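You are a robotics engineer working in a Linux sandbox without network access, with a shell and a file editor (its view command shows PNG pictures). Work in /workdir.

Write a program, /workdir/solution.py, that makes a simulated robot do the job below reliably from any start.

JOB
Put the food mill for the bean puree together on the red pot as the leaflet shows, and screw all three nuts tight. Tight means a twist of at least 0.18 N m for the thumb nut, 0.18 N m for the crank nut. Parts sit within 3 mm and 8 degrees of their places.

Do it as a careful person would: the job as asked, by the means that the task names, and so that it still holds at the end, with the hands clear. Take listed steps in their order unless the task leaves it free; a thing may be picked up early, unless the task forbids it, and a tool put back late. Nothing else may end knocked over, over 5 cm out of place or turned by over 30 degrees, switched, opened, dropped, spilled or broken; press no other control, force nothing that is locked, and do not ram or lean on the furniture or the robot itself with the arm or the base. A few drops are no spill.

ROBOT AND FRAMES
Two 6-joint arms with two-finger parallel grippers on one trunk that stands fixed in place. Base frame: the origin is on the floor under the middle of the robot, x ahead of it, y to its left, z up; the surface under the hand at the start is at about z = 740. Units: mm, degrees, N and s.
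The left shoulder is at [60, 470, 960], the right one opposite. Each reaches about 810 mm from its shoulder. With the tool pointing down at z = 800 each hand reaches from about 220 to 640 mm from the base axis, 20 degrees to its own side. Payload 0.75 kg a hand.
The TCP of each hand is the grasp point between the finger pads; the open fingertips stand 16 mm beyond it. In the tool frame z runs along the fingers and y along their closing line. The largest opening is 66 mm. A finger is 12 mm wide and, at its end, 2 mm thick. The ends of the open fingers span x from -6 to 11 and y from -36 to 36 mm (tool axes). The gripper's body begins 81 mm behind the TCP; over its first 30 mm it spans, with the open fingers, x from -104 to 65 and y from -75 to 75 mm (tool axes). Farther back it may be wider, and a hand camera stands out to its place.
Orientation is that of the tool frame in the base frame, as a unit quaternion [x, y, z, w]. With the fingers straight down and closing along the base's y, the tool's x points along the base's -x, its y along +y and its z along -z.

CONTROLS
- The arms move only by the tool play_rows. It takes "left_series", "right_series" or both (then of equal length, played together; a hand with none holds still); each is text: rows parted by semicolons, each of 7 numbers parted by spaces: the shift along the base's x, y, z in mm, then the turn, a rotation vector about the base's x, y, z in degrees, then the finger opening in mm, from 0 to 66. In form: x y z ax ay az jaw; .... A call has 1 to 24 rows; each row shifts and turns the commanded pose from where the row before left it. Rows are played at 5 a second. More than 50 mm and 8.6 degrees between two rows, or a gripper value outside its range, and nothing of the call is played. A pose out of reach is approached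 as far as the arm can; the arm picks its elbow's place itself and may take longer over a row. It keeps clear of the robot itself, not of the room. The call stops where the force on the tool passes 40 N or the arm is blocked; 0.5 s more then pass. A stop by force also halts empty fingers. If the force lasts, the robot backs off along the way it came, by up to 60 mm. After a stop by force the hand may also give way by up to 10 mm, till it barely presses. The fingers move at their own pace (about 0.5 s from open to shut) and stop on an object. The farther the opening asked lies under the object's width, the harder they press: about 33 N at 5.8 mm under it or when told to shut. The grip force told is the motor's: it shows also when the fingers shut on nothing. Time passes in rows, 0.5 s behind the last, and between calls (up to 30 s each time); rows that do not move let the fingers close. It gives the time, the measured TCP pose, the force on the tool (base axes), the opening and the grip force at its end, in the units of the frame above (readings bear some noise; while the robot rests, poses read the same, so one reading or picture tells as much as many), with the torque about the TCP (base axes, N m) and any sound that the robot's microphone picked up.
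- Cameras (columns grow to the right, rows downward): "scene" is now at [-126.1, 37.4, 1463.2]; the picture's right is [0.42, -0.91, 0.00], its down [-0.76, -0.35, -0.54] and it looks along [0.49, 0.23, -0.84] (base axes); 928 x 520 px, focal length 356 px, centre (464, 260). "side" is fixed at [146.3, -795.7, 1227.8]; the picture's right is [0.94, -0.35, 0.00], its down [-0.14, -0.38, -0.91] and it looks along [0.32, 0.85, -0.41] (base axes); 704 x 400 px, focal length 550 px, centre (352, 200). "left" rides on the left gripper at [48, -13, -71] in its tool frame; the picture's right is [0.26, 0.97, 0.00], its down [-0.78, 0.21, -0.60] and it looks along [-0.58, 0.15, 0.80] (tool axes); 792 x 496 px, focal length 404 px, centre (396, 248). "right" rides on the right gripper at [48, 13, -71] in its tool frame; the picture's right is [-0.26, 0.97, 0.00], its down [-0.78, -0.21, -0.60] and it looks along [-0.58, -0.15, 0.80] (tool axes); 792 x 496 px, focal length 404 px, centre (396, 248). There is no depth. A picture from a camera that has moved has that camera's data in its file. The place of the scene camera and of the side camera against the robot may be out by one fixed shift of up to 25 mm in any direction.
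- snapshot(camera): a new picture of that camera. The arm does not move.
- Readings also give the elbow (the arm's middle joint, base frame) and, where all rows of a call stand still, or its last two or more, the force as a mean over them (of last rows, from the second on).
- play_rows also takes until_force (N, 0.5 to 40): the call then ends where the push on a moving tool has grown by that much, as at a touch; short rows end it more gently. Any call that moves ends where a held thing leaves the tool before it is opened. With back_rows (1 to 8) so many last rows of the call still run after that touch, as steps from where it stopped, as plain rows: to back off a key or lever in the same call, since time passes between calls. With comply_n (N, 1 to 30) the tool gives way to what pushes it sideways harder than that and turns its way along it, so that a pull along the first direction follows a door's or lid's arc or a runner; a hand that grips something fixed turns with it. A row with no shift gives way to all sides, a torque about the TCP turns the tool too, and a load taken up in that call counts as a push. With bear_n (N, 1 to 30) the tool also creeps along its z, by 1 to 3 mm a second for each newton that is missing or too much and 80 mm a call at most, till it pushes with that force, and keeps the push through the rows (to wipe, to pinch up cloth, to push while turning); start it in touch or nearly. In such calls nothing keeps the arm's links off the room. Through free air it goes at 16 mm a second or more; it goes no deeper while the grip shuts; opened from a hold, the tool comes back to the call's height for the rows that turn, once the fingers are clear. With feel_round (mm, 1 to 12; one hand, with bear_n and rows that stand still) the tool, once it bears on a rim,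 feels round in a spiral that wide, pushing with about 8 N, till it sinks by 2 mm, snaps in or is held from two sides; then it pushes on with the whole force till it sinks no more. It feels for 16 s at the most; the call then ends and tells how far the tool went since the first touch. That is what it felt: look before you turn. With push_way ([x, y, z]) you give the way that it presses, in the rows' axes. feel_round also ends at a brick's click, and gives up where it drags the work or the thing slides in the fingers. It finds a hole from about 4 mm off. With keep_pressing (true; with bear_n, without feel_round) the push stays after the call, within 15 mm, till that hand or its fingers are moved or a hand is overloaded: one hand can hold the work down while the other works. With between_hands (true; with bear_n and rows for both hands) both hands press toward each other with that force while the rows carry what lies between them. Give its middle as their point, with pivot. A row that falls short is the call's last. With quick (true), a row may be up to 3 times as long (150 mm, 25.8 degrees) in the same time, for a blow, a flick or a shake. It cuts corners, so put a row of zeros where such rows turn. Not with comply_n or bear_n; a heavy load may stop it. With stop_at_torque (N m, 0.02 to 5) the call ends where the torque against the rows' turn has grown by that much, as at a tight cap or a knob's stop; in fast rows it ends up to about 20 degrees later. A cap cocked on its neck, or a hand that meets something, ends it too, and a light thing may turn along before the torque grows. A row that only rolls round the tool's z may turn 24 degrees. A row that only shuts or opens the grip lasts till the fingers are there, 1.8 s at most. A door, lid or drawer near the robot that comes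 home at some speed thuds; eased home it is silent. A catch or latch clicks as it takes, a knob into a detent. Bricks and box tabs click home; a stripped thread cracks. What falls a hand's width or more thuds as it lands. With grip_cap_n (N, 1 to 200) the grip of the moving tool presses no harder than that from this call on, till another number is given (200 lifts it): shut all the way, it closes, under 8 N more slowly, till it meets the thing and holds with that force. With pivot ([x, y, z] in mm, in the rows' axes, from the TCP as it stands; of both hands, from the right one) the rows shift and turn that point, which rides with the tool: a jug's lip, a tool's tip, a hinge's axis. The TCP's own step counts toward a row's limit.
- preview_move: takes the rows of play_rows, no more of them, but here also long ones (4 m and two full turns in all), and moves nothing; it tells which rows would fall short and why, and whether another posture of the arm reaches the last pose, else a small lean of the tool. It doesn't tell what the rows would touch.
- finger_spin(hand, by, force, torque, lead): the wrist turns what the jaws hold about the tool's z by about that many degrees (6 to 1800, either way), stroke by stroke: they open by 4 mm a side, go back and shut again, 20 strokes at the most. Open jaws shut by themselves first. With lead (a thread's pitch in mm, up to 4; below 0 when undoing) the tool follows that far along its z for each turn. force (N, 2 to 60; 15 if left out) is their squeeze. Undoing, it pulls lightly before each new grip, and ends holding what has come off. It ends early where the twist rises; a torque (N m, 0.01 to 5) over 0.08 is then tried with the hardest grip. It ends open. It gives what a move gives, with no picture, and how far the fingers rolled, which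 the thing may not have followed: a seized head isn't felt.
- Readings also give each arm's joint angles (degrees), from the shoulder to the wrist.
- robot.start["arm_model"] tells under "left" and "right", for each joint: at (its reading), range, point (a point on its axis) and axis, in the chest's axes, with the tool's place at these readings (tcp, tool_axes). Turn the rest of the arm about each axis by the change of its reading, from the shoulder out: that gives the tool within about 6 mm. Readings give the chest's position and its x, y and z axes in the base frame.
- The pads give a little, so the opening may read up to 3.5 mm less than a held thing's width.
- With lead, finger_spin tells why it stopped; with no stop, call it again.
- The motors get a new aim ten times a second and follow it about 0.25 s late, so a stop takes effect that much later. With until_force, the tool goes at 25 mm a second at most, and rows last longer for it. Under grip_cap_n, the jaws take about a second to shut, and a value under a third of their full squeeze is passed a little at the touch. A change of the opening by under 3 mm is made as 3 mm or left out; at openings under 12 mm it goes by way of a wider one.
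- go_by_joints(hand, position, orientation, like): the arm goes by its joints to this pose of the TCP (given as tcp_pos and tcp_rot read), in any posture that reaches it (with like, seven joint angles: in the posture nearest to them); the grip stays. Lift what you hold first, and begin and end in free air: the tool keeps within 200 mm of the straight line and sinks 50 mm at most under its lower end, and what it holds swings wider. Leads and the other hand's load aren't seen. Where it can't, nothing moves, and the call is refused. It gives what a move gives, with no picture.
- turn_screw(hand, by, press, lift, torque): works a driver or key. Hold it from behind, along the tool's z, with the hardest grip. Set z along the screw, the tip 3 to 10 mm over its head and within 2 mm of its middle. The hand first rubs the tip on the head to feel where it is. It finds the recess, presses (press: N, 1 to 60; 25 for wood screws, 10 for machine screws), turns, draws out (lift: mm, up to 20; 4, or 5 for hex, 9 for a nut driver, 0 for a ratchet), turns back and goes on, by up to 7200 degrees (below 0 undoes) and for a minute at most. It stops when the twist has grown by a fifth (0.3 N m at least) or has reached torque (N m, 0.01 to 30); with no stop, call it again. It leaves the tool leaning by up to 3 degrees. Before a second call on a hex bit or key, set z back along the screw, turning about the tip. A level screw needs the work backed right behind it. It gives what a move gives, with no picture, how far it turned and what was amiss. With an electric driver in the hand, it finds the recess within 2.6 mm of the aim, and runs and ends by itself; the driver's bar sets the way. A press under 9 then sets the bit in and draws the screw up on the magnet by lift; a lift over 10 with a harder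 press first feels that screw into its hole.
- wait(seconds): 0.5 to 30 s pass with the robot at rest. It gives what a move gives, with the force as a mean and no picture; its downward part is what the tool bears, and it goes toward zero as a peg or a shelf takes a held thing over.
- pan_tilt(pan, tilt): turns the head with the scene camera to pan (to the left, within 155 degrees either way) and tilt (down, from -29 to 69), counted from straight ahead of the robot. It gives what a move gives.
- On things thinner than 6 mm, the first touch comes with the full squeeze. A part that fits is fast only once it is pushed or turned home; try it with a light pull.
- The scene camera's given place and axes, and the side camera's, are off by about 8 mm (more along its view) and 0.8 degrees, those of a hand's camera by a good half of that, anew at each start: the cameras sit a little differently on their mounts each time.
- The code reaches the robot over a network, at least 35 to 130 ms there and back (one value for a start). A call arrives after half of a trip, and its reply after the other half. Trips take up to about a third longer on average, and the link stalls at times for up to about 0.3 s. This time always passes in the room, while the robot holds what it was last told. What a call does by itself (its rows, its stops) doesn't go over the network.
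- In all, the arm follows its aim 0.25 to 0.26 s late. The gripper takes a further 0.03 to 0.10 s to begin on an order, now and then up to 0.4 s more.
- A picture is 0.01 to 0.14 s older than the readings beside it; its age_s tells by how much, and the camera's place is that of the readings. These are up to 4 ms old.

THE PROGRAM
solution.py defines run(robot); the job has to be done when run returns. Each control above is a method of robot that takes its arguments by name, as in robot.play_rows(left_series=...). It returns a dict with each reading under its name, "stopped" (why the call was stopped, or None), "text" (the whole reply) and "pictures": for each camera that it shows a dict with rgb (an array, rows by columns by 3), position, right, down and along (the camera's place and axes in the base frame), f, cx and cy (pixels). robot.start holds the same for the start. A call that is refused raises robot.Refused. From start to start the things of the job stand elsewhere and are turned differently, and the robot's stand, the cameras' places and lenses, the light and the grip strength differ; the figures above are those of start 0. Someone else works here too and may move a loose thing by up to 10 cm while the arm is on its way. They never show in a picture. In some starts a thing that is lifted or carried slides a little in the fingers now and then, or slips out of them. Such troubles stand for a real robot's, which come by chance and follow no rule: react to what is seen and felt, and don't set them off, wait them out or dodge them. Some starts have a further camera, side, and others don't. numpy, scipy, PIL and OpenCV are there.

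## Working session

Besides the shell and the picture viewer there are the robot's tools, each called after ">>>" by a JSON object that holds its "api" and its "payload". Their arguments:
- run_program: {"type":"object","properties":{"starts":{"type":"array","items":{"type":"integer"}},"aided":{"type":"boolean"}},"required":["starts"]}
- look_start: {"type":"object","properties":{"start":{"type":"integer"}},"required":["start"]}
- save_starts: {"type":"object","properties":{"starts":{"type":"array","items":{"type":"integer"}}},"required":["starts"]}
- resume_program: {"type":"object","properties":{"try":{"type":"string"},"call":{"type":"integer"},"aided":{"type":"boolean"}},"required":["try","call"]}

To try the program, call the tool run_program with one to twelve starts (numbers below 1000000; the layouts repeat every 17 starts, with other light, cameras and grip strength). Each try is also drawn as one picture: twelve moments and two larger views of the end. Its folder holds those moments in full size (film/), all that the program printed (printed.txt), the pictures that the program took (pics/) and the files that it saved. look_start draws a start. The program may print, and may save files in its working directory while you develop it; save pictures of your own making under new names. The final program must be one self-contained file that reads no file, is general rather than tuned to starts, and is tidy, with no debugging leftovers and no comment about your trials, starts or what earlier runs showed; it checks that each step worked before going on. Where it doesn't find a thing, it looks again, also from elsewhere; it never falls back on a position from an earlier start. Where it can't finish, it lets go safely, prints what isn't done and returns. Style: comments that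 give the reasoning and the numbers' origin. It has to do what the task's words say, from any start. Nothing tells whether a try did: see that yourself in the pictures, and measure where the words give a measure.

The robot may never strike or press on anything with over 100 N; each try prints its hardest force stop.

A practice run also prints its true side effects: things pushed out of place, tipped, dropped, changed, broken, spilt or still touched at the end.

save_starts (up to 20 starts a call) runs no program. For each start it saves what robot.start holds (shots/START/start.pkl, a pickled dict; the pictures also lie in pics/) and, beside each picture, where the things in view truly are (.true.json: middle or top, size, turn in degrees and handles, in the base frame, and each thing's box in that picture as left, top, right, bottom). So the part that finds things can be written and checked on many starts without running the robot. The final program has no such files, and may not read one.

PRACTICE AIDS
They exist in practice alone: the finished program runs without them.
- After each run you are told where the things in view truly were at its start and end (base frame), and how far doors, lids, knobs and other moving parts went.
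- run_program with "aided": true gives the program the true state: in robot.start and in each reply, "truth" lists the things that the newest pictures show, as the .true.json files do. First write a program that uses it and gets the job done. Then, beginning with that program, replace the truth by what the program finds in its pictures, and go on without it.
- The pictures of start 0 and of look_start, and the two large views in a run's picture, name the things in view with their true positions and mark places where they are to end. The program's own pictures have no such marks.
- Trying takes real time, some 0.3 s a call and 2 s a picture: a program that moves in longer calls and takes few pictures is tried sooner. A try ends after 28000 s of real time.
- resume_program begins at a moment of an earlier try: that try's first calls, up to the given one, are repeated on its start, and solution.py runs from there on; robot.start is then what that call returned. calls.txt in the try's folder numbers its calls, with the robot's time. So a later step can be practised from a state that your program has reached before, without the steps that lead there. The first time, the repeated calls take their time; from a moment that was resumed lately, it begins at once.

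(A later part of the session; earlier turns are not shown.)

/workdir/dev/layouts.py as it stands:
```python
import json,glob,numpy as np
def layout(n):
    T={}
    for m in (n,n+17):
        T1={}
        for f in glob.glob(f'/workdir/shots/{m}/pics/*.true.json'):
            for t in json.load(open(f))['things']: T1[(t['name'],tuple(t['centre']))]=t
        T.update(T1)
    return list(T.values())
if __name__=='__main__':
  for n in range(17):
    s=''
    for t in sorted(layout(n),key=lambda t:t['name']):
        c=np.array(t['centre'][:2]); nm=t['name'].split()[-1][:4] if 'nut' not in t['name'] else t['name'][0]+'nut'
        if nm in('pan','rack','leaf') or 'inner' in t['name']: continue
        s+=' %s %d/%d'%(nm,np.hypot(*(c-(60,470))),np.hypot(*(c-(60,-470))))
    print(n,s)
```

View /tmp/m.png

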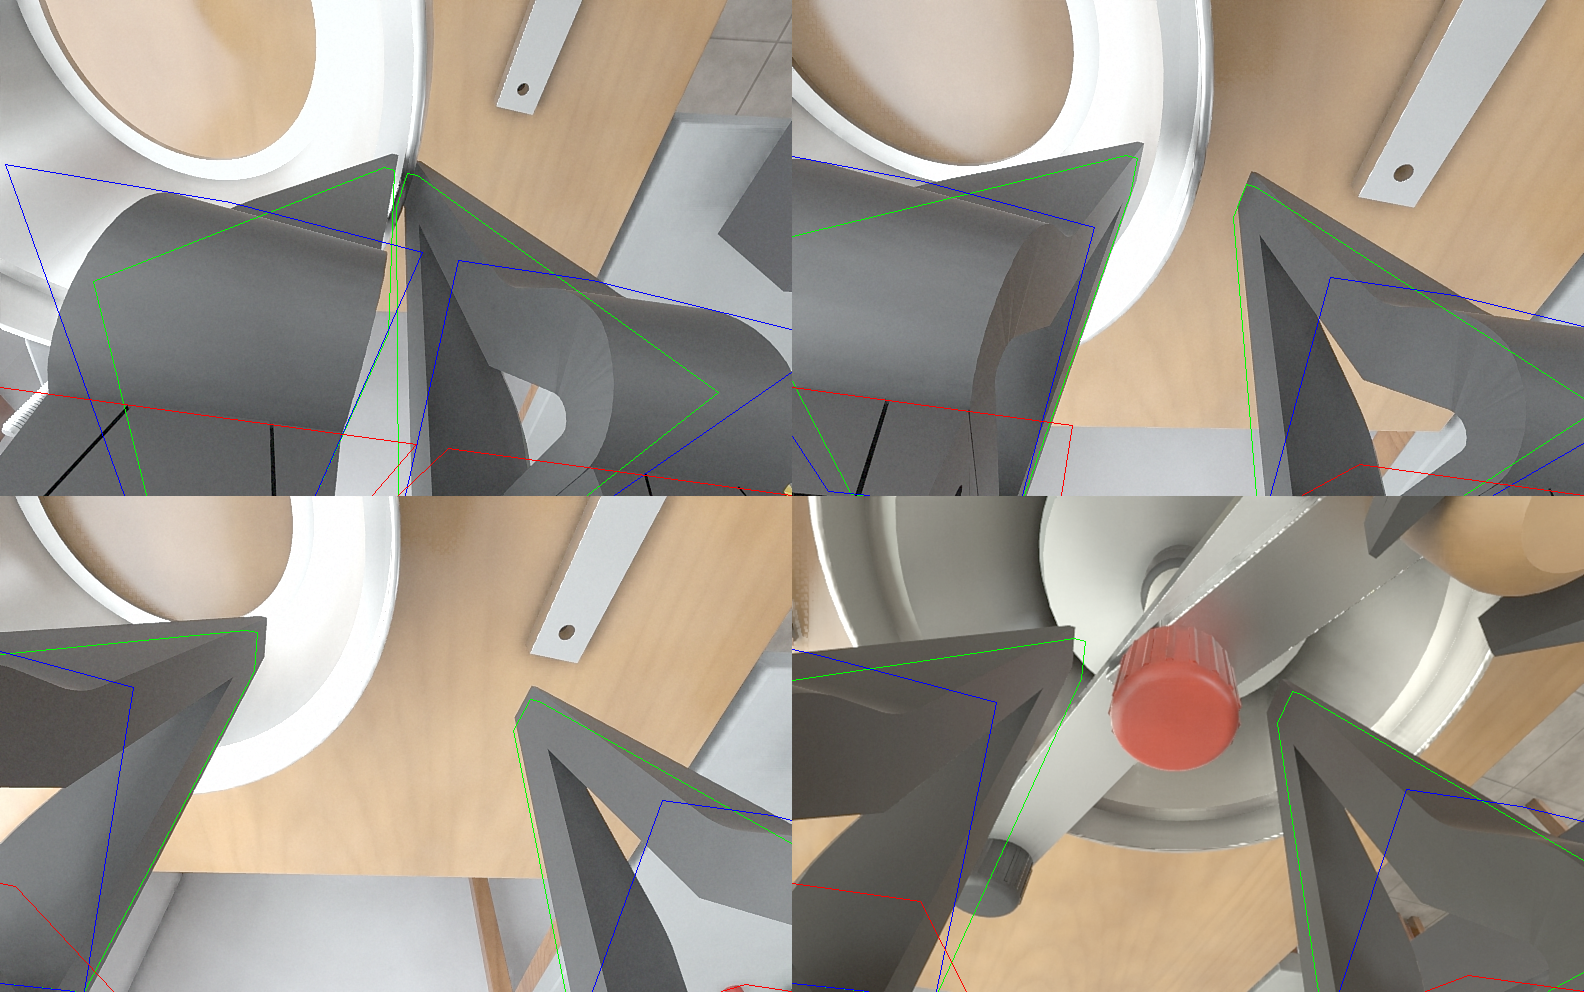

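```bash
cd /workdir && ls runs | tail -30; ls runs/020_start3 | head -50; cat runs/020_start3/notes.txt | cut -c1-170 | head -150
```

```text
013_start9
014_start9
015_start9
016_start9
017_start9
018_start0
018_start1
018_start10
018_start11
018_start2
018_start3
018_start4
018_start5
018_start6
018_start7
018_start8
018_start9
019_start10
019_start13
019_start3
019_start9
020_start10
020_start13
020_start3
020_start9
021_start10
021_start13
021_start3
021_start9
022_start3
calls.txt
ck_bar.pkl
ck_bowl.pkl
ck_bush.pkl
ck_crank.pkl
ck_disc.pkl
ck_paddle.pkl
ck_pot.pkl
ck_t1.pkl
ck_t2.pkl
film
film.png
fit_0005.jpg
fit_0007.jpg
fit_0010.jpg
fit_0013.jpg
fit_0023.jpg
fit_0025.jpg
fit_0028.jpg
fit_0031.jpg
fit_0037.jpg
fit_0040.jpg
fit_0042.jpg
fit_0046.jpg
fit_0049.jpg
fit_0054.jpg
fit_0058.jpg
fit_0061.jpg
fit_0064.jpg
fit_0068.jpg
fit_0071.jpg
fit_0080.jpg
fit_0083.jpg
fit_0086.jpg
fit_0091.jpg
fit_0093.jpg
fit_0095.jpg
fit_0097.jpg
fit_0102.jpg
fit_0106.jpg
fit_0110.jpg
fit_0113.jpg
fit_0116.jpg
fit_0122.jpg
fit_0125.jpg
fit_0134.jpg
fit_0137.jpg
fit_0140.jpg
fit_0145.jpg
fit_0147.jpg
[5 13s] found pot worth 0.28 [547.26 188.29 739.95] 93.6 None
[5 13s] found leaflet worth 0.28 [802.15 100.34 740.42] -92.13 None
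[5 13s] found mill bowl worth 0.35 [569.35 496.57 740.47] 83.21 None
[5 13s] found paddle worth 0.34 [579.81 -41.09 740.39] -125.36 None
[5 13s] found sieve disc worth 0.49 [ 607.69 -221.35  740.39] 0.02 None
[5 13s] found bridge bar worth 0.65 [362.07 460.2  740.47] 87.53 None
[5 13s] found crank worth 0.42 [344.35 197.62 740.53] -108.62 None
[5 13s] found crank nut worth 0.41 [465.19 -58.98 740.54] 0.0 None
[5 13s] found thumb nut worth 0.61 [382.99 -70.6  740.55] 0.0 None
[5 13s] found thumb nut worth 0.59 [ 436.98 -222.42  740.54] 0.0 None
[5 13s] found spacer bush worth 0.5 [ 362.22 -218.88  740.54] -0.0 None
[5 13s] missing []
[7 38s] site pot at [519.75 184.37] 95.0
[7 38s] site [472. 192.] 65.0 crank 16.89
[15 54s] gripped pot 5.3 [0.15 0.   0.17]
[17 62s] dragged [ 2.73 -3.9   3.15 -0.99 -0.52  1.48]
[18 64s] dragged [ 2.65 -3.71  3.15 -1.1  -0.56  1.23]
[23 72s] site pot at [482.67 194.16] 73.62
[23 72s] site [482.67 194.16] 73.62 crank 21.73
[23 72s] === checkpoint pot call 23 cpu 25
[25 78s] plan mill bowl ('left', 180, 0, 0, False)
[35 95s] gripped mill bowl 2.8 [0.21 0.   2.41]
[37 98s]   in hand [-1.22 -0.48 -0.78 -3.93  0.55  2.1 ]
[40 104s]   in hand [-0.04  0.03 -0.09 -0.12  0.08  0.06]
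[40 104s] seen ['pot']
[42 107s]   in hand [-0.05 -0.02  0.05 -0.09  0.07  0.04]
[42 107s] seen ['pot']
[46 114s]   in hand [ 0.08  0.   -0.2  -0.06 -0.09 -0.07]
[46 114s] seen ['pot']
[46 114s] lined up [ 0.25 -0.08 19.44 -0.31 -0.03  0.11]
[47 116s] pushed to 5 [-1.54  0.42  3.62  0.06  0.05  0.02]
[48 118s] pushed to -3.0 [-0.93  1.24 -1.81  0.33 -0.18 -0.11]
[49 118s]   in hand [-0.07  0.06  0.12  0.48  0.19  0.05]
[49 118s] inserted [-1.1   0.66 -0.93 -0.15  0.03 -0.08]
[54 126s] seen ['pot', 'mill bowl']
[54 126s] placed mill bowl [-1.88  0.78 -0.91 -0.23 -0.3  -0.03]
[54 126s] === checkpoint bowl call 54 cpu 28
[58 138s] plan sieve disc ('right', 30, 20, 0, array([324.,  10.]))
[66 151s] gripped sieve disc 10.9 [-1.19  0.   -1.34]
[68 154s]   in hand [-0.07  0.03  0.17 -0.16  0.04  0.12]
[71 161s]   in hand [-0.04 -0.03 -0.   -0.03 -0.02  0.02]
[73 166s] set down 1.43
[80 185s] plan sieve disc ('left', 255, 0, 0, False)
[89 199s] gripped sieve disc 10.9 [ 0.61 -0.    1.34]
[91 202s]   in hand [ 0.03  0.09  0.09 -0.08  0.02 -0.01]
[93 206s]   in hand [ 0.02  0.07 -0.01  0.12  0.04 -0.01]
[93 206s] seen []
[95 210s]   in hand [ 0.02  0.02 -0.03  0.12  0.01  0.  ]
[95 210s] seen ['mill bowl']
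[97 214s]   in hand [ 0.01  0.   -0.04 -0.04 -0.1  -0.  ]
[97 214s] seen []
[100 219s] lined up [-0.11  1.94 11.43  0.54  0.19  0.29]
[101 222s] pushed to -3.0 [-1.27 -2.81  1.14 -0.17  0.38  0.23]
[102 222s]   in hand [-0.09  0.06  0.    0.19  0.5  -0.  ]
[102 222s] inserted [-1.28 -2.9   1.13 -0.7   0.33  0.23]
[106 228s] seen ['mill bowl', 'sieve disc']
[106 228s] placed sieve disc [-0.44 -0.16  0.88 -0.05 -0.08  0.24]
[106 228s] === checkpoint disc call 106 cpu 31
[110 240s] plan paddle ('right', 165, 28, 0, array([338.,  24.]))
[120 259s] gripped paddle 12.3 [-4.48 -0.   -1.16]
[122 262s]   in hand [-1.07 -0.1   0.11  0.01 -0.59  0.19]
[125 269s]   in hand [ 0.32 -0.04 -0.27  0.01 -0.17  0.1 ]
[127 273s] set down 1.28
[134 292s] plan paddle ('left', 60, 0, 0, False)
[143 308s] gripped paddle 12.3 [-0.23  0.    2.56]
[145 311s]   in hand [ 0.04  0.08 -0.11  0.12 -0.7   0.62]
[147 315s]   in hand [-0.02  0.01  0.04 -0.02 -0.07 -0.39]
[147 315s] seen ['mill bowl']
[149 318s]   in hand [-0.07  0.03  0.07  0.05  0.01 -0.24]
[149 318s] seen ['mill bowl']
[152 324s]   in hand [-0.05 -0.04  0.1  -0.02  0.15  0.52]
[152 324s] seen []
[153 326s] lined up [-0.05  0.27 19.51  0.04 -0.2   0.26]
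[154 328s] pushed to 8.8 [-1.17  1.06  9.94  0.31  0.02 -0.08]
[155 331s] pushed to -3.0 [-0.53  1.22 -0.57  0.42 -0.08 -0.13]
[156 331s]   in hand [ 0.15 -0.05  0.11 -0.49 -1.1   0.49]
[156 331s] inserted [-0.62  0.04 -0.42 -0.78  0.04  0.35]
[160 337s] seen ['pot', 'mill bowl', 'paddle']
[160 337s] placed paddle [-0.32  0.45 -0.39 -0.06 -0.06  0.21]
[160 337s] === checkpoint paddle call 160 cpu 40
[163 347s] plan spacer bush ('right', 45, 0, 0, array([296.,  10.]))
[171 360s] gripped spacer bush 22.1 [ 0.49  0.   -0.03]
[173 363s]   in hand [-0.46  0.08  1.06 -0.05 -0.38 -0.01]
[176 370s]   in hand [-0.1  -0.04  0.21 -0.01  0.1   0.  ]
[178 374s] set down 0.74
[185 393s] plan spacer bush ('left', 270, 0, 0, False)
[193 406s] gripped spacer bush 22.4 [-0.4  -0.   -1.47]
[195 409s]   in hand [ 0.17 -0.13  0.73 -0.29 -0.07 -0.01]
[197 413s]   in hand [-0.11  0.07  0.24 -0.43  0.38  0.01]
[197 413s] seen ['mill bowl', 'paddle']
[199 415s]   in hand [-0.03 -0.01  0.03  0.22  0.08  0.  ]
[199 415s] seen ['mill bowl', 'paddle']
[201 418s]   in hand [ 0.02  0.02 -0.04 -0.11 -0.08  0.  ]
[201 418s] seen ['mill bowl', 'paddle']
[204 424s] lined up [-0.78  0.03 62.26  0.09  0.19  0.06]
[205 426s] pushed to 54 [ 0.3  -4.54 60.56 -1.15 -0.05 -0.15]
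[206 430s] pushed to 54 [-0.65 -5.43 61.42 -1.55  0.07 -0.04]
[207 434s] pushed to 54 [-1.88 -4.86 60.68 -1.18  0.05 -0.16]
[209 435s]   in hand [ 0.65 -0.07 -0.12 -0.23 -2.83 -0.01]
[209 435s] seen ['mill bowl', 'paddle']
[211 439s] lined up [ 0.42  0.43 65.23 -0.44  0.16  0.09]
[212 442s] pushed to 54 [-0.17  0.27 54.5  -0.15  0.35  0.02]
[213 444s] pushed to 46 [ 0.78  0.45 45.34  0.38  0.13  0.07]
[214 450s] pushed to -3.0 [ 1.08 -1.1  -0.15 -0.24  0.07  0.29]
[215 450s]   in hand [ 0.42  0.06 -0.46  0.4  -1.14 -0.04]
[215 450s] inserted [ 1.28 -0.82 -0.57  0.9  -0.34  0.29]
[219 455s] seen ['mill bowl', 'paddle', 'spacer bush']
[219 455s] placed spacer bush [ 0.07 -0.59 -0.56  0.12 -0.16  0.07]
[219 455s] === checkpoint bush call 219 cpu 44
[221 460s] plan bridge bar ('left', 180, 0, 0, False)
[229 473s] gripped bridge bar 25.5 [ 0.   -0.   -0.23]
[231 476s]   in hand [ 0.23 -0.13 -0.35 -0.03  0.04  0.27]
[233 481s]   in hand [ 0.05 -0.04 -0.41 -0.09  0.17 -0.  ]
[233 481s] seen ['mill bowl', 'paddle']
[235 484s]   in hand [-0.26 -0.   -0.12 -0.05  0.11  0.  ]
[235 484s] seen ['mill bowl', 'paddle']
[238 488s]   in hand [-0.02 -0.01 -0.01  0.01  0.01  0.  ]
[238 488s] seen ['mill bowl', 'paddle']
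[238 488s] lined up [-0.11  0.47 28.3   0.06 -0.17 -0.02]
[239 491s] pushed to 15.7 [ 0.98 -0.43 14.94 -0.24 -0.41  0.07]
[240 493s] pushed to 3.6 [ 0.56 -0.02  3.93 -0.44 -0.3  -0.02]
[241 495s] pushed to -3.0 [ 0.13 -1.73 -0.2  -0.79 -0.19 -0.24]
[242 495s]   in hand [-0.4   0.    0.   -0.01  0.79 -0.06]
[242 495s] inserted [ 0.26 -1.72 -0.22 -0.77  0.6  -0.31]
[246 501s] seen ['pot', 'mill bowl', 'paddle', 'bridge bar']
[246 501s] placed bridge bar [-0.19 -1.16 -0.12 -0.06  0.35  0.12]
[246 501s] === checkpoint bar call 246 cpu 46
[248 509s] plan thumb nut ('left', 300, 20, 0, array([590., 444.]))
[258 526s] gripped thumb nut 24.4 [ 0.43 -0.    3.12]
[260 530s]   in hand [ 1.03 -0.04 -0.31 -0.26 -1.73  0.19]
[264 539s]   in hand [-0.08  0.1  -0.49  0.33  1.76 -0.28]
[266 544s] set down -0.54
[270 550s] plan thumb nut ('left', 300, 0, 0, False)
[279 565s] gripped thumb nut 24.4 [ 0.05 -0.   -0.31]
[281 568s]   in hand [-0.59  0.1  -0.02  0.11 -0.49 -0.02]
[283 573s]   in hand [ 0.15  0.07 -0.06  0.05  0.3  -0.01]
[283 573s] seen ['mill bowl', 'paddle', 'bridge bar']
[285 576s]   in hand [-0.05 -0.04  0.11 -0.   -0.14  0.01]
[285 576s] seen ['mill bowl', 'paddle', 'bridge bar']
[287 578s]   in hand [-0.03  0.01  0.08  0.04 -0.08 -0.  ]
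[287 578s] seen ['mill bowl', 'paddle', 'bridge bar']
[289 582s] lined up [ 0.38 -0.35 14.89  0.19 -0.13 -0.4 ]
[290 584s] pushed to 4.0 [ 0.86  0.13  6.29  0.2  -0.11 -0.11]
[291 584s]   in hand [-0.2   0.05 -0.08 -0.    0.02 -0.01]
[291 584s] inserted [ 0.72  0.28  6.21  0.19 -0.12 -0.11]
[292 588s] stroke 0.25 0.05 None
[298 597s] regrip: nut up 6.62 [512.13 300.48] err [ 0.51 -0.21 -2.16  0.37 -0.19] w 24.9 drag 0.01
[300 606s] stroke 1.17 0.07 None
[305 614s] regrip: nut up 4.5 [513.01 300.47] err [-0.23  0.39 -0.44  0.38 -0.09] w 24.6 drag 0.05
[307 624s] stroke 2.09 0.06 None
```

```bash
cd /workdir && cat dev/sim.py dev/t3.py dev/t4.py; ls *.png *.jpg 2>/dev/null; ls /tmp/*leaf* 2>/dev/null; cat start0/pics/000_scene.json | head -40
```

```text
exec(open('/workdir/dev/lib.py').read().replace("os.path.dirname(os.path.abspath(__file__))","'/workdir/dev'"))
sys.path.insert(0,'/workdir/dev')
from layouts import layout
NAMES={'enamel pot':POT,'mill bowl':BOWL,'sieve disc':SIEVE,'mill paddle':PADDLE,'spacer bush':BUSH,'bridge bar':BAR,'crank':CRANK,'thumb nut':THUMB_NUT,'crank nut':CRANK_NUT}
def truth_pose(t):
    p=NAMES[t['name']]; c=np.array(t['centre'],float); c[2]=t['foot_top_z'][0]
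    if p is CRANK: c-=33*heading(t['yaw'])
    return upright(c,t['yaw'])
def layout_things(n):
    out=[]
    for t in layout(n):
        if t['name'] in NAMES and not any(p is NAMES[t['name']] and norm((T-truth_pose(t))[:2,3])<10 for p,T in out): out.append((NAMES[t['name']],truth_pose(t)))
    return out
def leaflet(n): return ([t for t in layout(n) if t['name']=='leaflet']+[dict(centre=[2000,0,0],yaw=0)])[0]
S=0.42
def px(p): return (int((760-p[1])*S),int((860-p[0])*S))
def plot(n,things,extra=()):
    im=np.full((int(860*S),int(1250*S),3),255,np.uint8)
    cv2.line(im,px((186,760)),px((186,-500)),(0,0,0),1)
    cv2.circle(im,px((60,470)),int(572*S),(255,150,150),1); cv2.circle(im,px((60,-470)),int(585*S),(150,150,255),1); cv2.circle(im,px((60,-470)),int(700*S),(200,200,255),1)
    L=leaflet(n); P=carried(upright(L['centre'],L['yaw']),[(-210,-96,0),(210,-96,0),(210,96,0),(-210,96,0)]); cv2.polylines(im,[np.array([px(p) for p in P])],True,(0,150,150),1)
    for col,lst in (((0,0,0),things),((0,160,0),extra)):
      for p,T in lst:
        for r in bodies_at(p,T): cv2.circle(im,px(r),int(r[3]*S),(0,0,255) if p in(POT,CRANK_NUT) and col==(0,0,0) else col,1)
        cv2.putText(im,p.name.split()[-1][:3] if p is not THUMB_NUT else 'tn',px(T[:3,3]+(0,-14,0)),0,.35,(200,0,200),1)
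    cv2.putText(im,str(n),(5,20),0,.7,(0,0,0),2)
    return im

def tr(name):
    t=[t for t in truths() if t['name']==name]
    return t and (t[0]['centre'],t[0]['yaw'],t[0]['tilt'],t[0]['foot_top_z'])
def main(robot):
    job=PotMoving(robot)
    job.survey()
    arm=job.left
    variants=[('stud',lambda s:Grip((s*STUD,0,79),6.2,square=True),(90,270)),
              ('rim61',lambda s:Grip((0,s*94.8,61.5),2.4,square=True),(0,180)),
              ('stud',lambda s:Grip((s*STUD,0,79),6.2,square=True),(90,270)),
              ('rim64',lambda s:Grip((0,s*94.8,64),2.4,square=True),(0,180))]
    for name,mk,yaws in variants:
        bowl=job.loose(BOWL)[0]
        bowl=job.stand(BOWL,bowl.T,(8,8,.2,.1,.1,7) if bowl.fits and name!='stud' else JUST_FOUND,instead_of=bowl)
        room=job.room(bowl)
        def best():
            c=[Grasp(mk(s),y) for s in (1,-1) for y in yaws]
            g=min(c,key=lambda g:room.cost('left',bowl.T@g.G,g.grip.opening))
            if name=='rim61': g.grip.opening=13
            return g
        bowl=job.inspect(arm,bowl,bowl.T@best().G)
        g=best(); note('---',name,g.grip.place,g.yaw,room.cost('left',bowl.T@g.G,g.grip.opening),'before',tr('mill bowl'))
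        off=job.close_in(arm,bowl,g)
        note('force',DEV['last']['left_grip_force'],tr('mill bowl'))
        if off is None: job.rise(arm); continue
        T0=arm.tool
        try:
            arm.glide(shifted(T0,UP*20),speed=4.); arm.look(); note('up20',arm.width,tr('mill bowl'),DEV['last']['left_wrist_force'],DEV['last']['left_ft_torque'])
            arm.glide(shifted(T0,UP*45),speed=10.); arm.look(); note('up45',arm.width,tr('mill bowl'))
            for k in range(2):
                arm.glide(shifted(T0,(-15,0,110)),speed=24.); arm.glide(shifted(T0,UP*45),speed=24.); arm.look(); note('shake',arm.width,tr('mill bowl'))
            robot.wait(seconds=10); arm.look(); note('wait',arm.width,tr('mill bowl'))
            arm.glide(shifted(T0,UP*-1),speed=4.,touching=True)
        except Trouble as e: note('TROUBLE',e)
        arm.grip(24); job.rise(arm); arm.jaw=66

def tr(*names):
    return [(t['name'][-6:],t['yaw'],t['foot_top_z'][0]) for t in truths() if t['name'] in names]
def main(robot):
    job,_=restore(robot,'/workdir/runs/020_start3/ck_crank.pkl')
    N=('crank','crank nut','mill paddle','mill bowl')
    note(truths() if DEV['truth'] else '')
    nut,seat=job.set_nut(CRANK_NUT,STROKE); checkpoint(job,'cnut',(nut,seat))
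    note([t for t in truths() if t['name']=='crank nut'])
    job.drags=[]; h=job.on_carrier(CRANK_NUT,seat)[2,3]; turned=0
    for i in range(9):
        a=job.left.rolled; note('before',tr(*N))
        job.left.roll(166,11,stop_at_torque=.11); turned+=job.left.rolled-a; note('stroke',turned/360,job.left.twist,tr(*N)); nut=job.regrip(nut,-166,h+2)
    job.left.grip(50); job.leave_nut(); note(tr(*N)); checkpoint(job,'down')
{"position": [-126.1, 37.4, 1463.2], "right": [0.4189, -0.908, 0.0], "down": [-0.7627, -0.3518, -0.5428], "along": [0.4928, 0.2274, -0.8399], "f": 356.0, "cx": 464.0, "cy": 260.0, "age_s": 0.038}
```

```bash
cd /workdir && cat runs/020_start3/notes.txt | cut -c1-190 | tail -n +151 | grep -v "in hand" | head -130; ls start0 start0/pics; cat shots/0/pics/*scene.true.json | python -c "
import json,sys
d=json.load(sys.stdin)
print(json.dumps(d)[:3500])"
```

```text
[312 632s] regrip: nut up 4.8 [512.1  301.52] err [ 0.25  0.34  2.48 -0.13 -0.17] w 24.6 drag 0.04
[314 639s] stroke 3.01 0.12 None
[319 647s] regrip: nut up 1.26 [510.53 304.26] err [ 0.1   0.2   0.29  0.04 -0.09] w 24.9 drag 0.04
[321 659s] stroke 3.93 0.12 None
[325 665s] regrip: nut up 2.05 [509.73 305.45] err [-0.46 -0.08  1.19  0.2   0.09] w 24.9 drag 0.03
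[327 676s] stroke 4.84 0.08 None
[331 682s] regrip: nut up 1.3 [509.55 305.07] err [-0.11  0.16  2.18  0.03 -0.1 ] w 24.4 drag 0.04
[333 693s] stroke 5.76 0.05 None
[338 701s] regrip: nut up 0.91 [510.2  304.97] err [ 0.33 -0.27  0.1  -0.08 -0.06] w 24.1 drag 0.0
[339 706s] stroke 6.08 -0.23 eft hand): the torque grew by the amount asked; th
[343 710s] regrip: nut up 0.79 [510.48 305.09] err [ 0.07 -1.19 -1.04 -0.24 -0.45] w 24.1 drag 0.07
[347 714s] tighten 0.04 [0.   0.13 0.21 0.25 0.31]
[351 720s] seen ['mill bowl', 'paddle', 'bridge bar', 'thumb nut']
[351 720s] === checkpoint t1 call 351 cpu 55
[355 732s] plan thumb nut ('right', 30, 0, 0, array([296.,  10.]))
[363 744s] gripped thumb nut 23.8 [0.11 0.   0.06]
[370 760s] set down 0.28
[377 778s] plan thumb nut ('left', 225, 0, 0, False)
[387 794s] gripped thumb nut 24.9 [ 1.03 -0.    1.75]
[392 804s] seen ['mill bowl', 'paddle', 'bridge bar', 'thumb nut']
[394 807s] seen ['mill bowl', 'paddle', 'bridge bar', 'thumb nut']
[396 810s] seen ['mill bowl', 'paddle', 'bridge bar', 'thumb nut']
[396 810s] lined up [ 0.12  0.26 18.58 -0.24  0.23  0.14]
[397 813s] pushed to 4.0 [-0.24  0.99  9.51  0.46  0.35 -0.44]
[398 816s] pushed to 4.0 [-0.51  1.42  7.04  0.36  0.21 -0.34]
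[399 816s] inserted [-0.76  1.15  7.05 -0.08  0.54 -0.34]
[401 824s] stroke 0.79 0.09 None
[407 832s] regrip: nut up 6.52 [452.34  86.01] err [-0.31  0.17 -2.47  0.32  0.02] w 25.2 drag 0.05
[409 844s] stroke 1.72 0.04 None
[415 853s] regrip: nut up 5.57 [451.62  85.01] err [ 1.35 -0.67  1.54  0.17 -0.7 ] w 24.1 drag 0.04
[417 862s] stroke 2.63 0.1 None
[422 870s] regrip: nut up 4.66 [450.73  85.7 ] err [ 0.02 -1.21  0.72 -0.12 -0.28] w 24.1 drag 0.04
[424 881s] stroke 3.55 0.09 None
[428 888s] regrip: nut up 3.41 [450.1   86.04] err [ 0.45 -1.34  2.03 -0.11 -0.28] w 24.4 drag 0.04
[430 900s] stroke 4.47 0.08 None
[436 909s] regrip: nut up 2.77 [449.75  85.85] err [-0.12  0.68  0.12  0.05 -0.24] w 24.6 drag 0.05
[438 920s] stroke 5.39 0.1 None
[442 926s] regrip: nut up 1.81 [449.53  86.32] err [-0.05 -0.74  1.52 -0.17 -0.39] w 24.9 drag 0.03
[443 936s] stroke 6.03 -0.22 eft hand): the torque grew by the amount asked; th
[447 939s] regrip: nut up 1.52 [448.35  87.13] err [-0.78  0.28  1.26 -0.16 -0.13] w 24.9 drag 0.06
[459 950s] tighten 0.04 [0.   0.18 0.23 0.28 0.2  0.12 0.17 0.24 0.24 0.23 0.27 0.28 0.33]
[463 956s] seen ['mill bowl', 'paddle', 'bridge bar', 'thumb nut']
[463 956s] === checkpoint t2 call 463 cpu 61
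[466 964s] plan crank ('left', 180, 0, -8, False)
[474 978s] gripped crank 23.5 [-0.54 -0.   -0.08]
[478 985s] seen ['mill bowl', 'bridge bar']
[480 987s] seen ['mill bowl', 'bridge bar']
[483 992s] seen ['mill bowl', 'paddle', 'bridge bar']
[483 992s] lined up [ 0.34  0.06 18.61 -0.19 -0.21 -0.39]
[484 995s] pushed to 8.5 [-1.42  0.22  9.58  0.18  0.12  0.01]
[485 997s] pushed to -3.0 [-0.33  0.64  0.82  0.48 -0.23  0.07]
[486 997s] inserted [-0.57  0.32  2.81  0.55  3.4   0.62]
[491 1005s] seen ['pot', 'mill bowl', 'paddle', 'bridge bar', 'crank']
[491 1005s] placed crank [1.73 0.06 2.74 0.2  0.57 0.71]
[491 1005s] === checkpoint crank call 491 cpu 65
[491 1005s] fork 14.73 [466.34 120.82 893.89] [ 0.23  0.91 -0.34]
[491 1005s] rolls 71.03 (-166.0, -0.9730067091782644)
[493 1023s] plan crank nut ('left', 330, 28, 0, array([380., 332.]))
[502 1046s] gripped crank nut 26.9 [0.57 0.   0.62]
[510 1065s] set down -0.05
[515 1078s] plan crank nut ('left', 195, 0, 0, False)
[524 1093s] gripped crank nut 26.0 [ 0.45 -0.    1.02]
[528 1100s] seen ['mill bowl', 'paddle', 'bridge bar', 'crank']
[530 1103s] seen ['mill bowl', 'paddle', 'bridge bar', 'crank']
[533 1107s] seen ['mill bowl', 'paddle', 'bridge bar', 'crank']
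[535 1111s] lined up [-0.37  0.23 15.39  0.04  0.16  0.  ]
[536 1114s] pushed to 6.2 [ 0.41  1.04  6.93 -0.04 -0.04  0.2 ]
[537 1114s] inserted [ 0.27  0.98  6.85 -0.11  0.46  0.21]
[541 1125s] knob [ 3.5   3.76 -3.35  0.04  0.   -0.2 ]
[543 1129s] knob [-3.54  0.31 -1.28  0.47  0.    0.19]
[546 1136s] stroke 0.3 0.11 None
[551 1142s] regrip: nut up 7.02 [485.7  193.23] err [ 0.02  0.27 -2.17  0.18 -0.19] w 27.2 drag 0.02
[552 1148s] stroke 0.76 0.1 None
[558 1156s] regrip: nut up 5.96 [486.2  192.32] err [-1.65  0.58 -1.48  0.08  0.29] w 26.3 drag 0.18
[559 1160s] stroke 1.21 0.09 None
[563 1165s] regrip: nut up 6.14 [483.3  194.37] err [-0.37  1.79 -0.92  0.36  0.31] w 27.2 drag 0.04
[564 1169s] stroke 1.67 0.06 None
[570 1176s] regrip: nut up 5.21 [483.19 195.57] err [-2.28  2.58 -5.02  0.42  1.04] w 26.3 drag 0.05
[571 1181s] stroke 2.09 -0.1 eft hand): the torque grew by the amount asked; th
[577 1188s] regrip: nut up 5.39 [485.33 193.31] err [-0.04 -0.6  -0.23 -0.27  0.46] w 26.0 drag 0.07
[593 1201s] tighten 0.05 [0.   0.04 0.04 0.01 0.02 0.02 0.01 0.   0.01 0.04 0.05 0.05 0.04 0.04 0.05 0.05 0.03]
[598 1208s] regrip: nut up 5.0 [485.57 192.62] err [-0.33  0.37 -0.74 -0.22  0.44] w 26.9 drag 0.09
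[599 1214s] stroke 2.55 0.12 None
[605 1221s] regrip: nut up 2.96 [481.74 195.22] err [ 0.63 -0.1  -0.03  0.44  0.17] w 26.0 drag 0.04
[606 1226s] stroke 3.01 0.07 None
[610 1231s] regrip: nut up 3.78 [483.19 193.79] err [ 0.36  0.03 -0.55  0.34 -0.05] w 26.9 drag 0.05
[611 1237s] stroke 3.47 0.09 None
[615 1242s] regrip: nut up 3.33 [482.64 194.14] err [ 0.58 -0.12 -2.13  0.39  0.06] w 25.8 drag 0.06
[616 1248s] stroke 3.93 0.12 None
[620 1253s] regrip: nut up 2.72 [482.45 194.74] err [-0.06 -0.32 -1.78  0.55  0.47] w 26.9 drag 0.06
[621 1258s] stroke 4.38 0.1 None
[626 1264s] regrip: nut up 2.28 [481.88 194.02] err [ 0.55 -0.09  0.44 -0.   -0.27] w 26.0 drag 0.02
[627 1271s] stroke 4.84 0.07 None
[631 1276s] regrip: nut up 2.42 [482.91 193.35] err [-1.36  0.63  1.34 -0.17 -0.34] w 26.9 drag 0.04
[632 1282s] stroke 5.3 0.12 None
[637 1288s] regrip: nut up 1.69 [483.55 193.25] err [-1.01  0.53 -0.47  0.11 -0.32] w 26.3 drag 0.07
[638 1294s] stroke 5.75 0.09 None
[642 1299s] regrip: nut up 0.4 [482.4 193.6] err [ 0.31 -0.76 -0.29  0.15  0.14] w 26.6 drag 0.05
[643 1303s] stroke 6.0 -0.07 ft hand): the torque grew by the amount asked; the
[647 1307s] regrip: nut up 0.76 [481.56 193.42] err [ 1.56 -0.74 -0.42  0.19 -0.03] w 26.0 drag 0.08
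[662 1320s] tighten 0.05 [0.   0.01 0.04 0.15 0.18 0.2  0.15 0.16 0.18 0.23 0.16 0.22 0.25 0.23 0.27 0.3 ]
[671 1339s] seen ['mill bowl', 'paddle', 'bridge bar', 'thumb nut', 'crank nut']
[671 1339s] end cpu 93
start0:
pics

start0/pics:
000_left.json
000_left.png
000_right.json
000_right.png
000_scene.json
000_scene.png
000_side.json
000_side.png
{"time_s": 0.0, "things": [{"name": "enamel pot", "centre": [450.0, 134.0, 782.0], "size": [190.0, 253.0, 85.0], "yaw": -87.0, "tilt": 0, "foot_top_z": [740.0, 825.0], "box": [487, 173, 570, 257]}, {"name": "mill bowl", "centre": [434.0, 474.0, 790.0], "size": [296.0, 192.0, 100.0], "yaw": -88.0, "tilt": 0, "foot_top_z": [740.0, 840.0], "box": [350, 144, 456, 208]}, {"name": "sieve disc", "centre": [629.0, -232.0, 749.0], "size": [119.0, 119.0, 19.0], "yaw": 69.0, "tilt": 0, "foot_top_z": [740.0, 759.0], "box": [658, 206, 707, 243]}, {"name": "mill paddle", "centre": [357.0, -111.0, 792.0], "size": [112.0, 112.0, 104.0], "yaw": 3.0, "tilt": 0, "foot_top_z": [740.0, 844.0], "box": [588, 268, 642, 313]}, {"name": "spacer bush", "centre": [266.0, 57.0, 761.0], "size": [24.0, 23.0, 41.0], "yaw": -135.0, "tilt": 0, "foot_top_z": [740.0, 781.0], "box": [524, 284, 538, 302]}, {"name": "bridge bar", "centre": [231.0, 336.0, 745.0], "size": [254.0, 26.0, 10.0], "yaw": -96.0, "tilt": 0, "foot_top_z": [740.0, 750.0], "box": [367, 237, 462, 288]}, {"name": "crank", "centre": [347.0, -234.0, 763.0], "size": [94.0, 27.0, 46.0], "yaw": -164.0, "tilt": 0, "foot_top_z": [740.0, 786.0], "box": [660, 296, 688, 338]}, {"name": "thumb nut", "centre": [276.0, 127.0, 749.0], "size": [26.0, 26.0, 19.0], "yaw": -32.0, "tilt": 0, "foot_top_z": [740.0, 759.0], "box": [496, 274, 509, 288]}, {"name": "thumb nut", "centre": [259.0, -61.0, 749.0], "size": [26.0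, 26.0, 19.0], "yaw": 122.0, "tilt": 0, "foot_top_z": [740.0, 759.0], "box": [574, 312, 589, 326]}, {"name": "crank nut", "centre": [463.0, -113.0, 751.0], "size": [28.0, 28.0, 22.0], "yaw": -59.0, "tilt": 0, "foot_top_z": [740.0, 762.0], "box": [617, 248, 632, 262]}, {"name": "leaflet", "centre": [739.0, 77.0, 873.0], "size": [420.0, 193.0, 265.0], "yaw": -92.0, "tilt": 0, "foot_top_z": [740.0, 1005.0], "box": [497, 42, 706, 210]}]}
```

View /workdir/runs/020_start3/film.png

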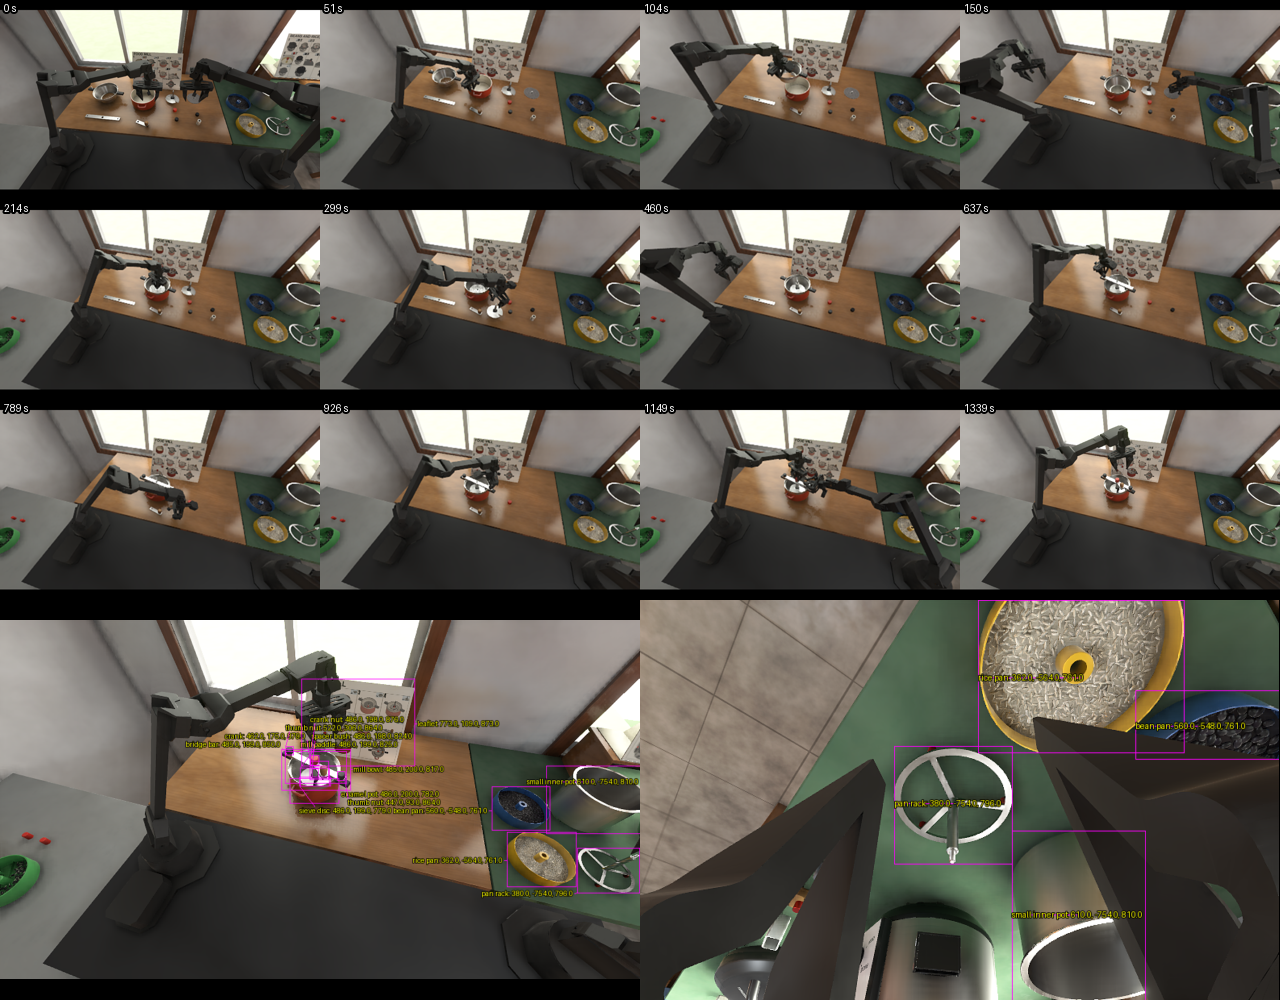

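```bash
cd /workdir && awk '$1>=537' runs/020_start3/truth.txt | grep -E "^[0-9]+ (crank \[|mill paddle|mill bowl|enamel|crank nut)" | awk '{k=$1; n=$2" "$3; sub(/\[.*/,"",n); for(i=1;i<=NF;i++) if($i=="yaw"){y=$(i+1); t=$(i+3)}; if($2=="crank" && $3!="nut"){c=$3$4$5} ; s[k]=s[k]" | "n" "y" t"t; if($2=="crank" && $3!="nut") s[k]=s[k]" "c} END{for(k in s) print k, s[k]}' | sort -n | awk 'NR%3==1 || $1>640' | cut -c1-200; tail -32 runs/020_start3/calls.txt | cut -c1-200
```

```text
537  | enamel pot -105.0 t0 | mill bowl 71.0 t0 | mill paddle -109.0 t1 | crank  -105.0 t1 [480.0,168.0,879.0] | crank nut 44.0 t1
540  | enamel pot -105.0 t0 | mill bowl 71.0 t0 | mill paddle -109.0 t0 | crank  -105.0 t1 [480.0,168.0,879.0] | crank nut 44.0 t1
543  | enamel pot -105.0 t0 | mill bowl 71.0 t0 | mill paddle -109.0 t0 | crank  -105.0 t1 [480.0,168.0,879.0] | crank nut 44.0 t0
546  | enamel pot -105.0 t0 | mill bowl 71.0 t0 | mill paddle -110.0 t0 | crank  -105.0 t1 [480.0,168.0,879.0] | crank nut -65.0 t1
549  | enamel pot -105.0 t0 | mill bowl 71.0 t0 | mill paddle -110.0 t0 | crank  -105.0 t1 [480.0,167.0,879.0] | crank nut -65.0 t0
552  | enamel pot -105.0 t0 | mill bowl 71.0 t0 | mill paddle -114.0 t1 | crank  -107.0 t1 [477.0,167.0,879.0] | crank nut 129.0 t1
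555  | enamel pot -105.0 t0 | mill bowl 71.0 t0 | mill paddle -109.0 t1 | crank  -104.0 t1 [481.0,166.0,879.0] | crank nut 134.0 t1
558  | enamel pot -105.0 t0 | mill bowl 71.0 t0 | mill paddle -109.0 t0 | crank  -103.0 t1 [480.0,167.0,879.0] | crank nut 134.0 t0
561  | enamel pot -105.0 t0 | mill bowl 71.0 t0 | mill paddle -112.0 t0 | crank  -106.0 t1 [477.0,169.0,879.0] | crank nut -29.0 t0
564  | enamel pot -105.0 t0 | mill bowl 71.0 t0 | mill paddle -113.0 t0 | crank  -106.0 t1 [477.0,170.0,879.0] | crank nut 167.0 t0
567  | enamel pot -105.0 t0 | mill bowl 71.0 t0 | mill paddle -113.0 t0 | crank  -106.0 t1 [477.0,170.0,879.0] | crank nut 167.0 t0
570  | enamel pot -105.0 t0 | mill bowl 71.0 t0 | mill paddle -111.0 t1 | crank  -107.0 t1 [477.0,170.0,879.0] | crank nut 169.0 t1
573  | enamel pot -105.0 t0 | mill bowl 71.0 t0 | mill paddle -125.0 t0 | crank  -122.0 t1 [471.0,172.0,879.0] | crank nut -1.0 t0
576  | enamel pot -105.0 t0 | mill bowl 71.0 t0 | mill paddle -125.0 t0 | crank  -122.0 t1 [471.0,172.0,879.0] | crank nut -1.0 t0
579  | enamel pot -105.0 t0 | mill bowl 71.0 t0 | mill paddle -129.0 t0 | crank  -122.0 t1 [471.0,171.0,879.0] | crank nut -11.0 t0
582  | enamel pot -105.0 t0 | mill bowl 71.0 t0 | mill paddle -129.0 t0 | crank  -123.0 t1 [471.0,171.0,879.0] | crank nut -22.0 t0
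585  | enamel pot -105.0 t0 | mill bowl 71.0 t0 | mill paddle -130.0 t0 | crank  -123.0 t1 [471.0,171.0,879.0] | crank nut -32.0 t0
588  | enamel pot -105.0 t0 | mill bowl 71.0 t0 | mill paddle -130.0 t0 | crank  -123.0 t1 [471.0,171.0,879.0] | crank nut -43.0 t0
591  | enamel pot -105.0 t0 | mill bowl 71.0 t0 | mill paddle -130.0 t0 | crank  -123.0 t1 [471.0,171.0,879.0] | crank nut -53.0 t0
594  | enamel pot -105.0 t0 | mill bowl 71.0 t0 | mill paddle -129.0 t0 | crank  -123.0 t1 [470.0,171.0,879.0] | crank nut -60.0 t0
597  | enamel pot -105.0 t0 | mill bowl 71.0 t0 | mill paddle -129.0 t0 | crank  -123.0 t1 [470.0,171.0,879.0] | crank nut -60.0 t0
600  | enamel pot -105.0 t0 | mill bowl 71.0 t0 | mill paddle -126.0 t0 | crank  -120.0 t1 [469.0,172.0,879.0] | crank nut 137.0 t0
603  | enamel pot -105.0 t0 | mill bowl 71.0 t0 | mill paddle -126.0 t0 | crank  -120.0 t1 [469.0,172.0,879.0] | crank nut 137.0 t0
606  | enamel pot -105.0 t0 | mill bowl 71.0 t0 | mill paddle -127.0 t0 | crank  -120.0 t1 [469.0,172.0,879.0] | crank nut -30.0 t0
609  | enamel pot -105.0 t0 | mill bowl 71.0 t0 | mill paddle -127.0 t0 | crank  -121.0 t1 [469.0,171.0,879.0] | crank nut -30.0 t0
612  | enamel pot -105.0 t0 | mill bowl 71.0 t0 | mill paddle -127.0 t1 | crank  -121.0 t1 [469.0,172.0,879.0] | crank nut 166.0 t1
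615  | enamel pot -105.0 t0 | mill bowl 71.0 t0 | mill paddle -127.0 t0 | crank  -121.0 t1 [469.0,172.0,879.0] | crank nut 167.0 t1
618  | enamel pot -105.0 t0 | mill bowl 71.0 t0 | mill paddle -127.0 t0 | crank  -121.0 t1 [469.0,172.0,879.0] | crank nut 2.0 t0
621  | enamel pot -105.0 t0 | mill bowl 71.0 t0 | mill paddle -127.0 t0 | crank  -120.0 t1 [468.0,172.0,879.0] | crank nut -161.0 t0
624  | enamel pot -105.0 t0 | mill bowl 71.0 t0 | mill paddle -127.0 t0 | crank  -120.0 t1 [468.0,171.0,879.0] | crank nut -161.0 t0
627  | enamel pot -105.0 t0 | mill bowl 71.0 t0 | mill paddle -127.0 t1 | crank  -120.0 t1 [468.0,171.0,879.0] | crank nut 36.0 t1
630  | enamel pot -105.0 t0 | mill bowl 71.0 t0 | mill paddle -126.0 t0 | crank  -121.0 t1 [468.0,171.0,879.0] | crank nut 36.0 t0
633  | enamel pot -105.0 t0 | mill bowl 71.0 t0 | mill paddle -126.0 t0 | crank  -121.0 t1 [469.0,171.0,879.0] | crank nut -128.0 t0
636  | enamel pot -105.0 t0 | mill bowl 71.0 t0 | mill paddle -126.0 t0 | crank  -121.0 t1 [469.0,171.0,879.0] | crank nut -128.0 t0
639  | enamel pot -105.0 t0 | mill bowl 71.0 t0 | mill paddle -128.0 t0 | crank  -121.0 t1 [468.0,171.0,879.0] | crank nut 69.0 t0
641  | enamel pot -105.0 t0 | mill bowl 71.0 t0 | mill paddle -128.0 t0 | crank  -121.0 t1 [469.0,171.0,879.0] | crank nut 69.0 t0
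642  | enamel pot -105.0 t0 | mill bowl 71.0 t0 | mill paddle -128.0 t1 | crank  -121.0 t1 [468.0,171.0,879.0] | crank nut 69.0 t1
643  | enamel pot -105.0 t0 | mill bowl 71.0 t0 | mill paddle -127.0 t0 | crank  -120.0 t0 [469.0,171.0,879.0] | crank nut -6.0 t0
644  | enamel pot -105.0 t0 | mill bowl 71.0 t0 | mill paddle -127.0 t0 | crank  -120.0 t0 [468.0,171.0,879.0] | crank nut -6.0 t0
645  | enamel pot -105.0 t0 | mill bowl 71.0 t0 | mill paddle -127.0 t0 | crank  -120.0 t0 [468.0,171.0,879.0] | crank nut -6.0 t0
646  | enamel pot -105.0 t0 | mill bowl 71.0 t0 | mill paddle -127.0 t0 | crank  -120.0 t0 [468.0,171.0,879.0] | crank nut -6.0 t0
647  | enamel pot -105.0 t0 | mill bowl 71.0 t0 | mill paddle -127.0 t0 | crank  -120.0 t0 [469.0,171.0,879.0] | crank nut -7.0 t0
648  | enamel pot -105.0 t0 | mill bowl 71.0 t0 | mill paddle -131.0 t0 | crank  -123.0 t0 [468.0,172.0,879.0] | crank nut -10.0 t0
649  | enamel pot -105.0 t0 | mill bowl 71.0 t0 | mill paddle -134.0 t0 | crank  -126.0 t0 [466.0,173.0,879.0] | crank nut -13.0 t0
650  | enamel pot -105.0 t0 | mill bowl 71.0 t0 | mill paddle -137.0 t0 | crank  -130.0 t0 [465.0,174.0,879.0] | crank nut -16.0 t0
651  | enamel pot -105.0 t0 | mill bowl 71.0 t0 | mill paddle -140.0 t0 | crank  -133.0 t0 [463.0,175.0,879.0] | crank nut -20.0 t0
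652  | enamel pot -105.0 t0 | mill bowl 71.0 t0 | mill paddle -140.0 t0 | crank  -133.0 t0 [463.0,175.0,879.0] | crank nut -23.0 t0
653  | enamel pot -105.0 t0 | mill bowl 71.0 t0 | mill paddle -142.0 t0 | crank  -135.0 t0 [463.0,176.0,879.0] | crank nut -27.0 t0
654  | enamel pot -105.0 t0 | mill bowl 71.0 t0 | mill paddle -142.0 t0 | crank  -135.0 t0 [463.0,176.0,879.0] | crank nut -30.0 t0
655  | enamel pot -105.0 t0 | mill bowl 71.0 t0 | mill paddle -143.0 t0 | crank  -136.0 t0 [462.0,176.0,879.0] | crank nut -34.0 t0
656  | enamel pot -105.0 t0 | mill bowl 71.0 t0 | mill paddle -143.0 t0 | crank  -136.0 t0 [462.0,176.0,879.0] | crank nut -37.0 t0
657  | enamel pot -105.0 t0 | mill bowl 71.0 t0 | mill paddle -144.0 t0 | crank  -137.0 t0 [462.0,177.0,879.0] | crank nut -41.0 t0
658  | enamel pot -105.0 t0 | mill bowl 71.0 t0 | mill paddle -145.0 t0 | crank  -138.0 t0 [462.0,177.0,879.0] | crank nut -44.0 t0
659  | enamel pot -105.0 t0 | mill bowl 71.0 t0 | mill paddle -145.0 t0 | crank  -138.0 t0 [462.0,177.0,879.0] | crank nut -48.0 t0
660  | enamel pot -105.0 t0 | mill bowl 71.0 t0 | mill paddle -146.0 t0 | crank  -139.0 t0 [462.0,177.0,879.0] | crank nut -51.0 t0
661  | enamel pot -105.0 t0 | mill bowl 71.0 t0 | mill paddle -146.0 t0 | crank  -139.0 t0 [461.0,177.0,879.0] | crank nut -55.0 t0
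662  | enamel pot -105.0 t0 | mill bowl 71.0 t0 | mill paddle -147.0 t0 | crank  -139.0 t0 [461.0,177.0,879.0] | crank nut -58.0 t0
663  | enamel pot -105.0 t0 | mill bowl 71.0 t0 | mill paddle -137.0 t0 | crank  -130.0 t0 [465.0,174.0,879.0] | crank nut -49.0 t0
664  | enamel pot -105.0 t0 | mill bowl 71.0 t0 | mill paddle -137.0 t0 | crank  -130.0 t0 [465.0,174.0,879.0] | crank nut -49.0 t0
665  | enamel pot -105.0 t0 | mill bowl 71.0 t0 | mill paddle -144.0 t1 | crank  -136.0 t1 [462.0,175.0,879.0] | crank nut -55.0 t1
666  | enamel pot -105.0 t0 | mill bowl 71.0 t0 | mill paddle -144.0 t1 | crank  -136.0 t1 [462.0,175.0,879.0] | crank nut -55.0 t1
667  | enamel pot -105.0 t0 | mill bowl 71.0 t0 | mill paddle -144.0 t1 | crank  -136.0 t1 [462.0,175.0,879.0] | crank nut -55.0 t1
668  | enamel pot -105.0 t0 | mill bowl 71.0 t0 | mill paddle -144.0 t1 | crank  -136.0 t1 [462.0,175.0,879.0] | crank nut -55.0 t1
669  | enamel pot -105.0 t0 | mill bowl 71.0 t0 | mill paddle -144.0 t1 | crank  -136.0 t1 [462.0,175.0,879.0] | crank nut -55.0 t1
670  | enamel pot -105.0 t0 | mill bowl 71.0 t0 | mill paddle -144.0 t1 | crank  -136.0 t1 [462.0,175.0,879.0] | crank nut -55.0 t1
671  | enamel pot -105.0 t0 | mill bowl 71.0 t0 | mill paddle -144.0 t1 | crank  -136.0 t1 [462.0,175.0,879.0] | crank nut -55.0 t1
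640 1297.0 s play_rows
641 1297.1 s snapshot
642 1298.8 s play_rows
643 1302.7 s play_rows
644 1303.9 s play_rows
645 1304.9 s play_rows
646 1305.0 s snapshot
647 1306.7 s play_rows
648 1307.5 s play_rows
649 1308.4 s play_rows
650 1309.2 s play_rows
651 1310.1 s play_rows
652 1310.9 s play_rows
653 1311.8 s play_rows
654 1312.6 s play_rows
655 1313.4 s play_rows
656 1314.3 s play_rows
657 1315.3 s play_rows
658 1316.2 s play_rows
659 1317.0 s play_rows
660 1317.8 s play_rows
661 1318.7 s play_rows
662 1319.5 s play_rows
663 1320.5 s play_rows
664 1321.4 s play_rows
665 1324.7 s play_rows
666 1326.7 s play_rows
667 1332.4 s play_rows
668 1334.8 s play_rows
669 1336.7 s play_rows
670 1339.3 s play_rows
671 1339.4 s snapshot
```

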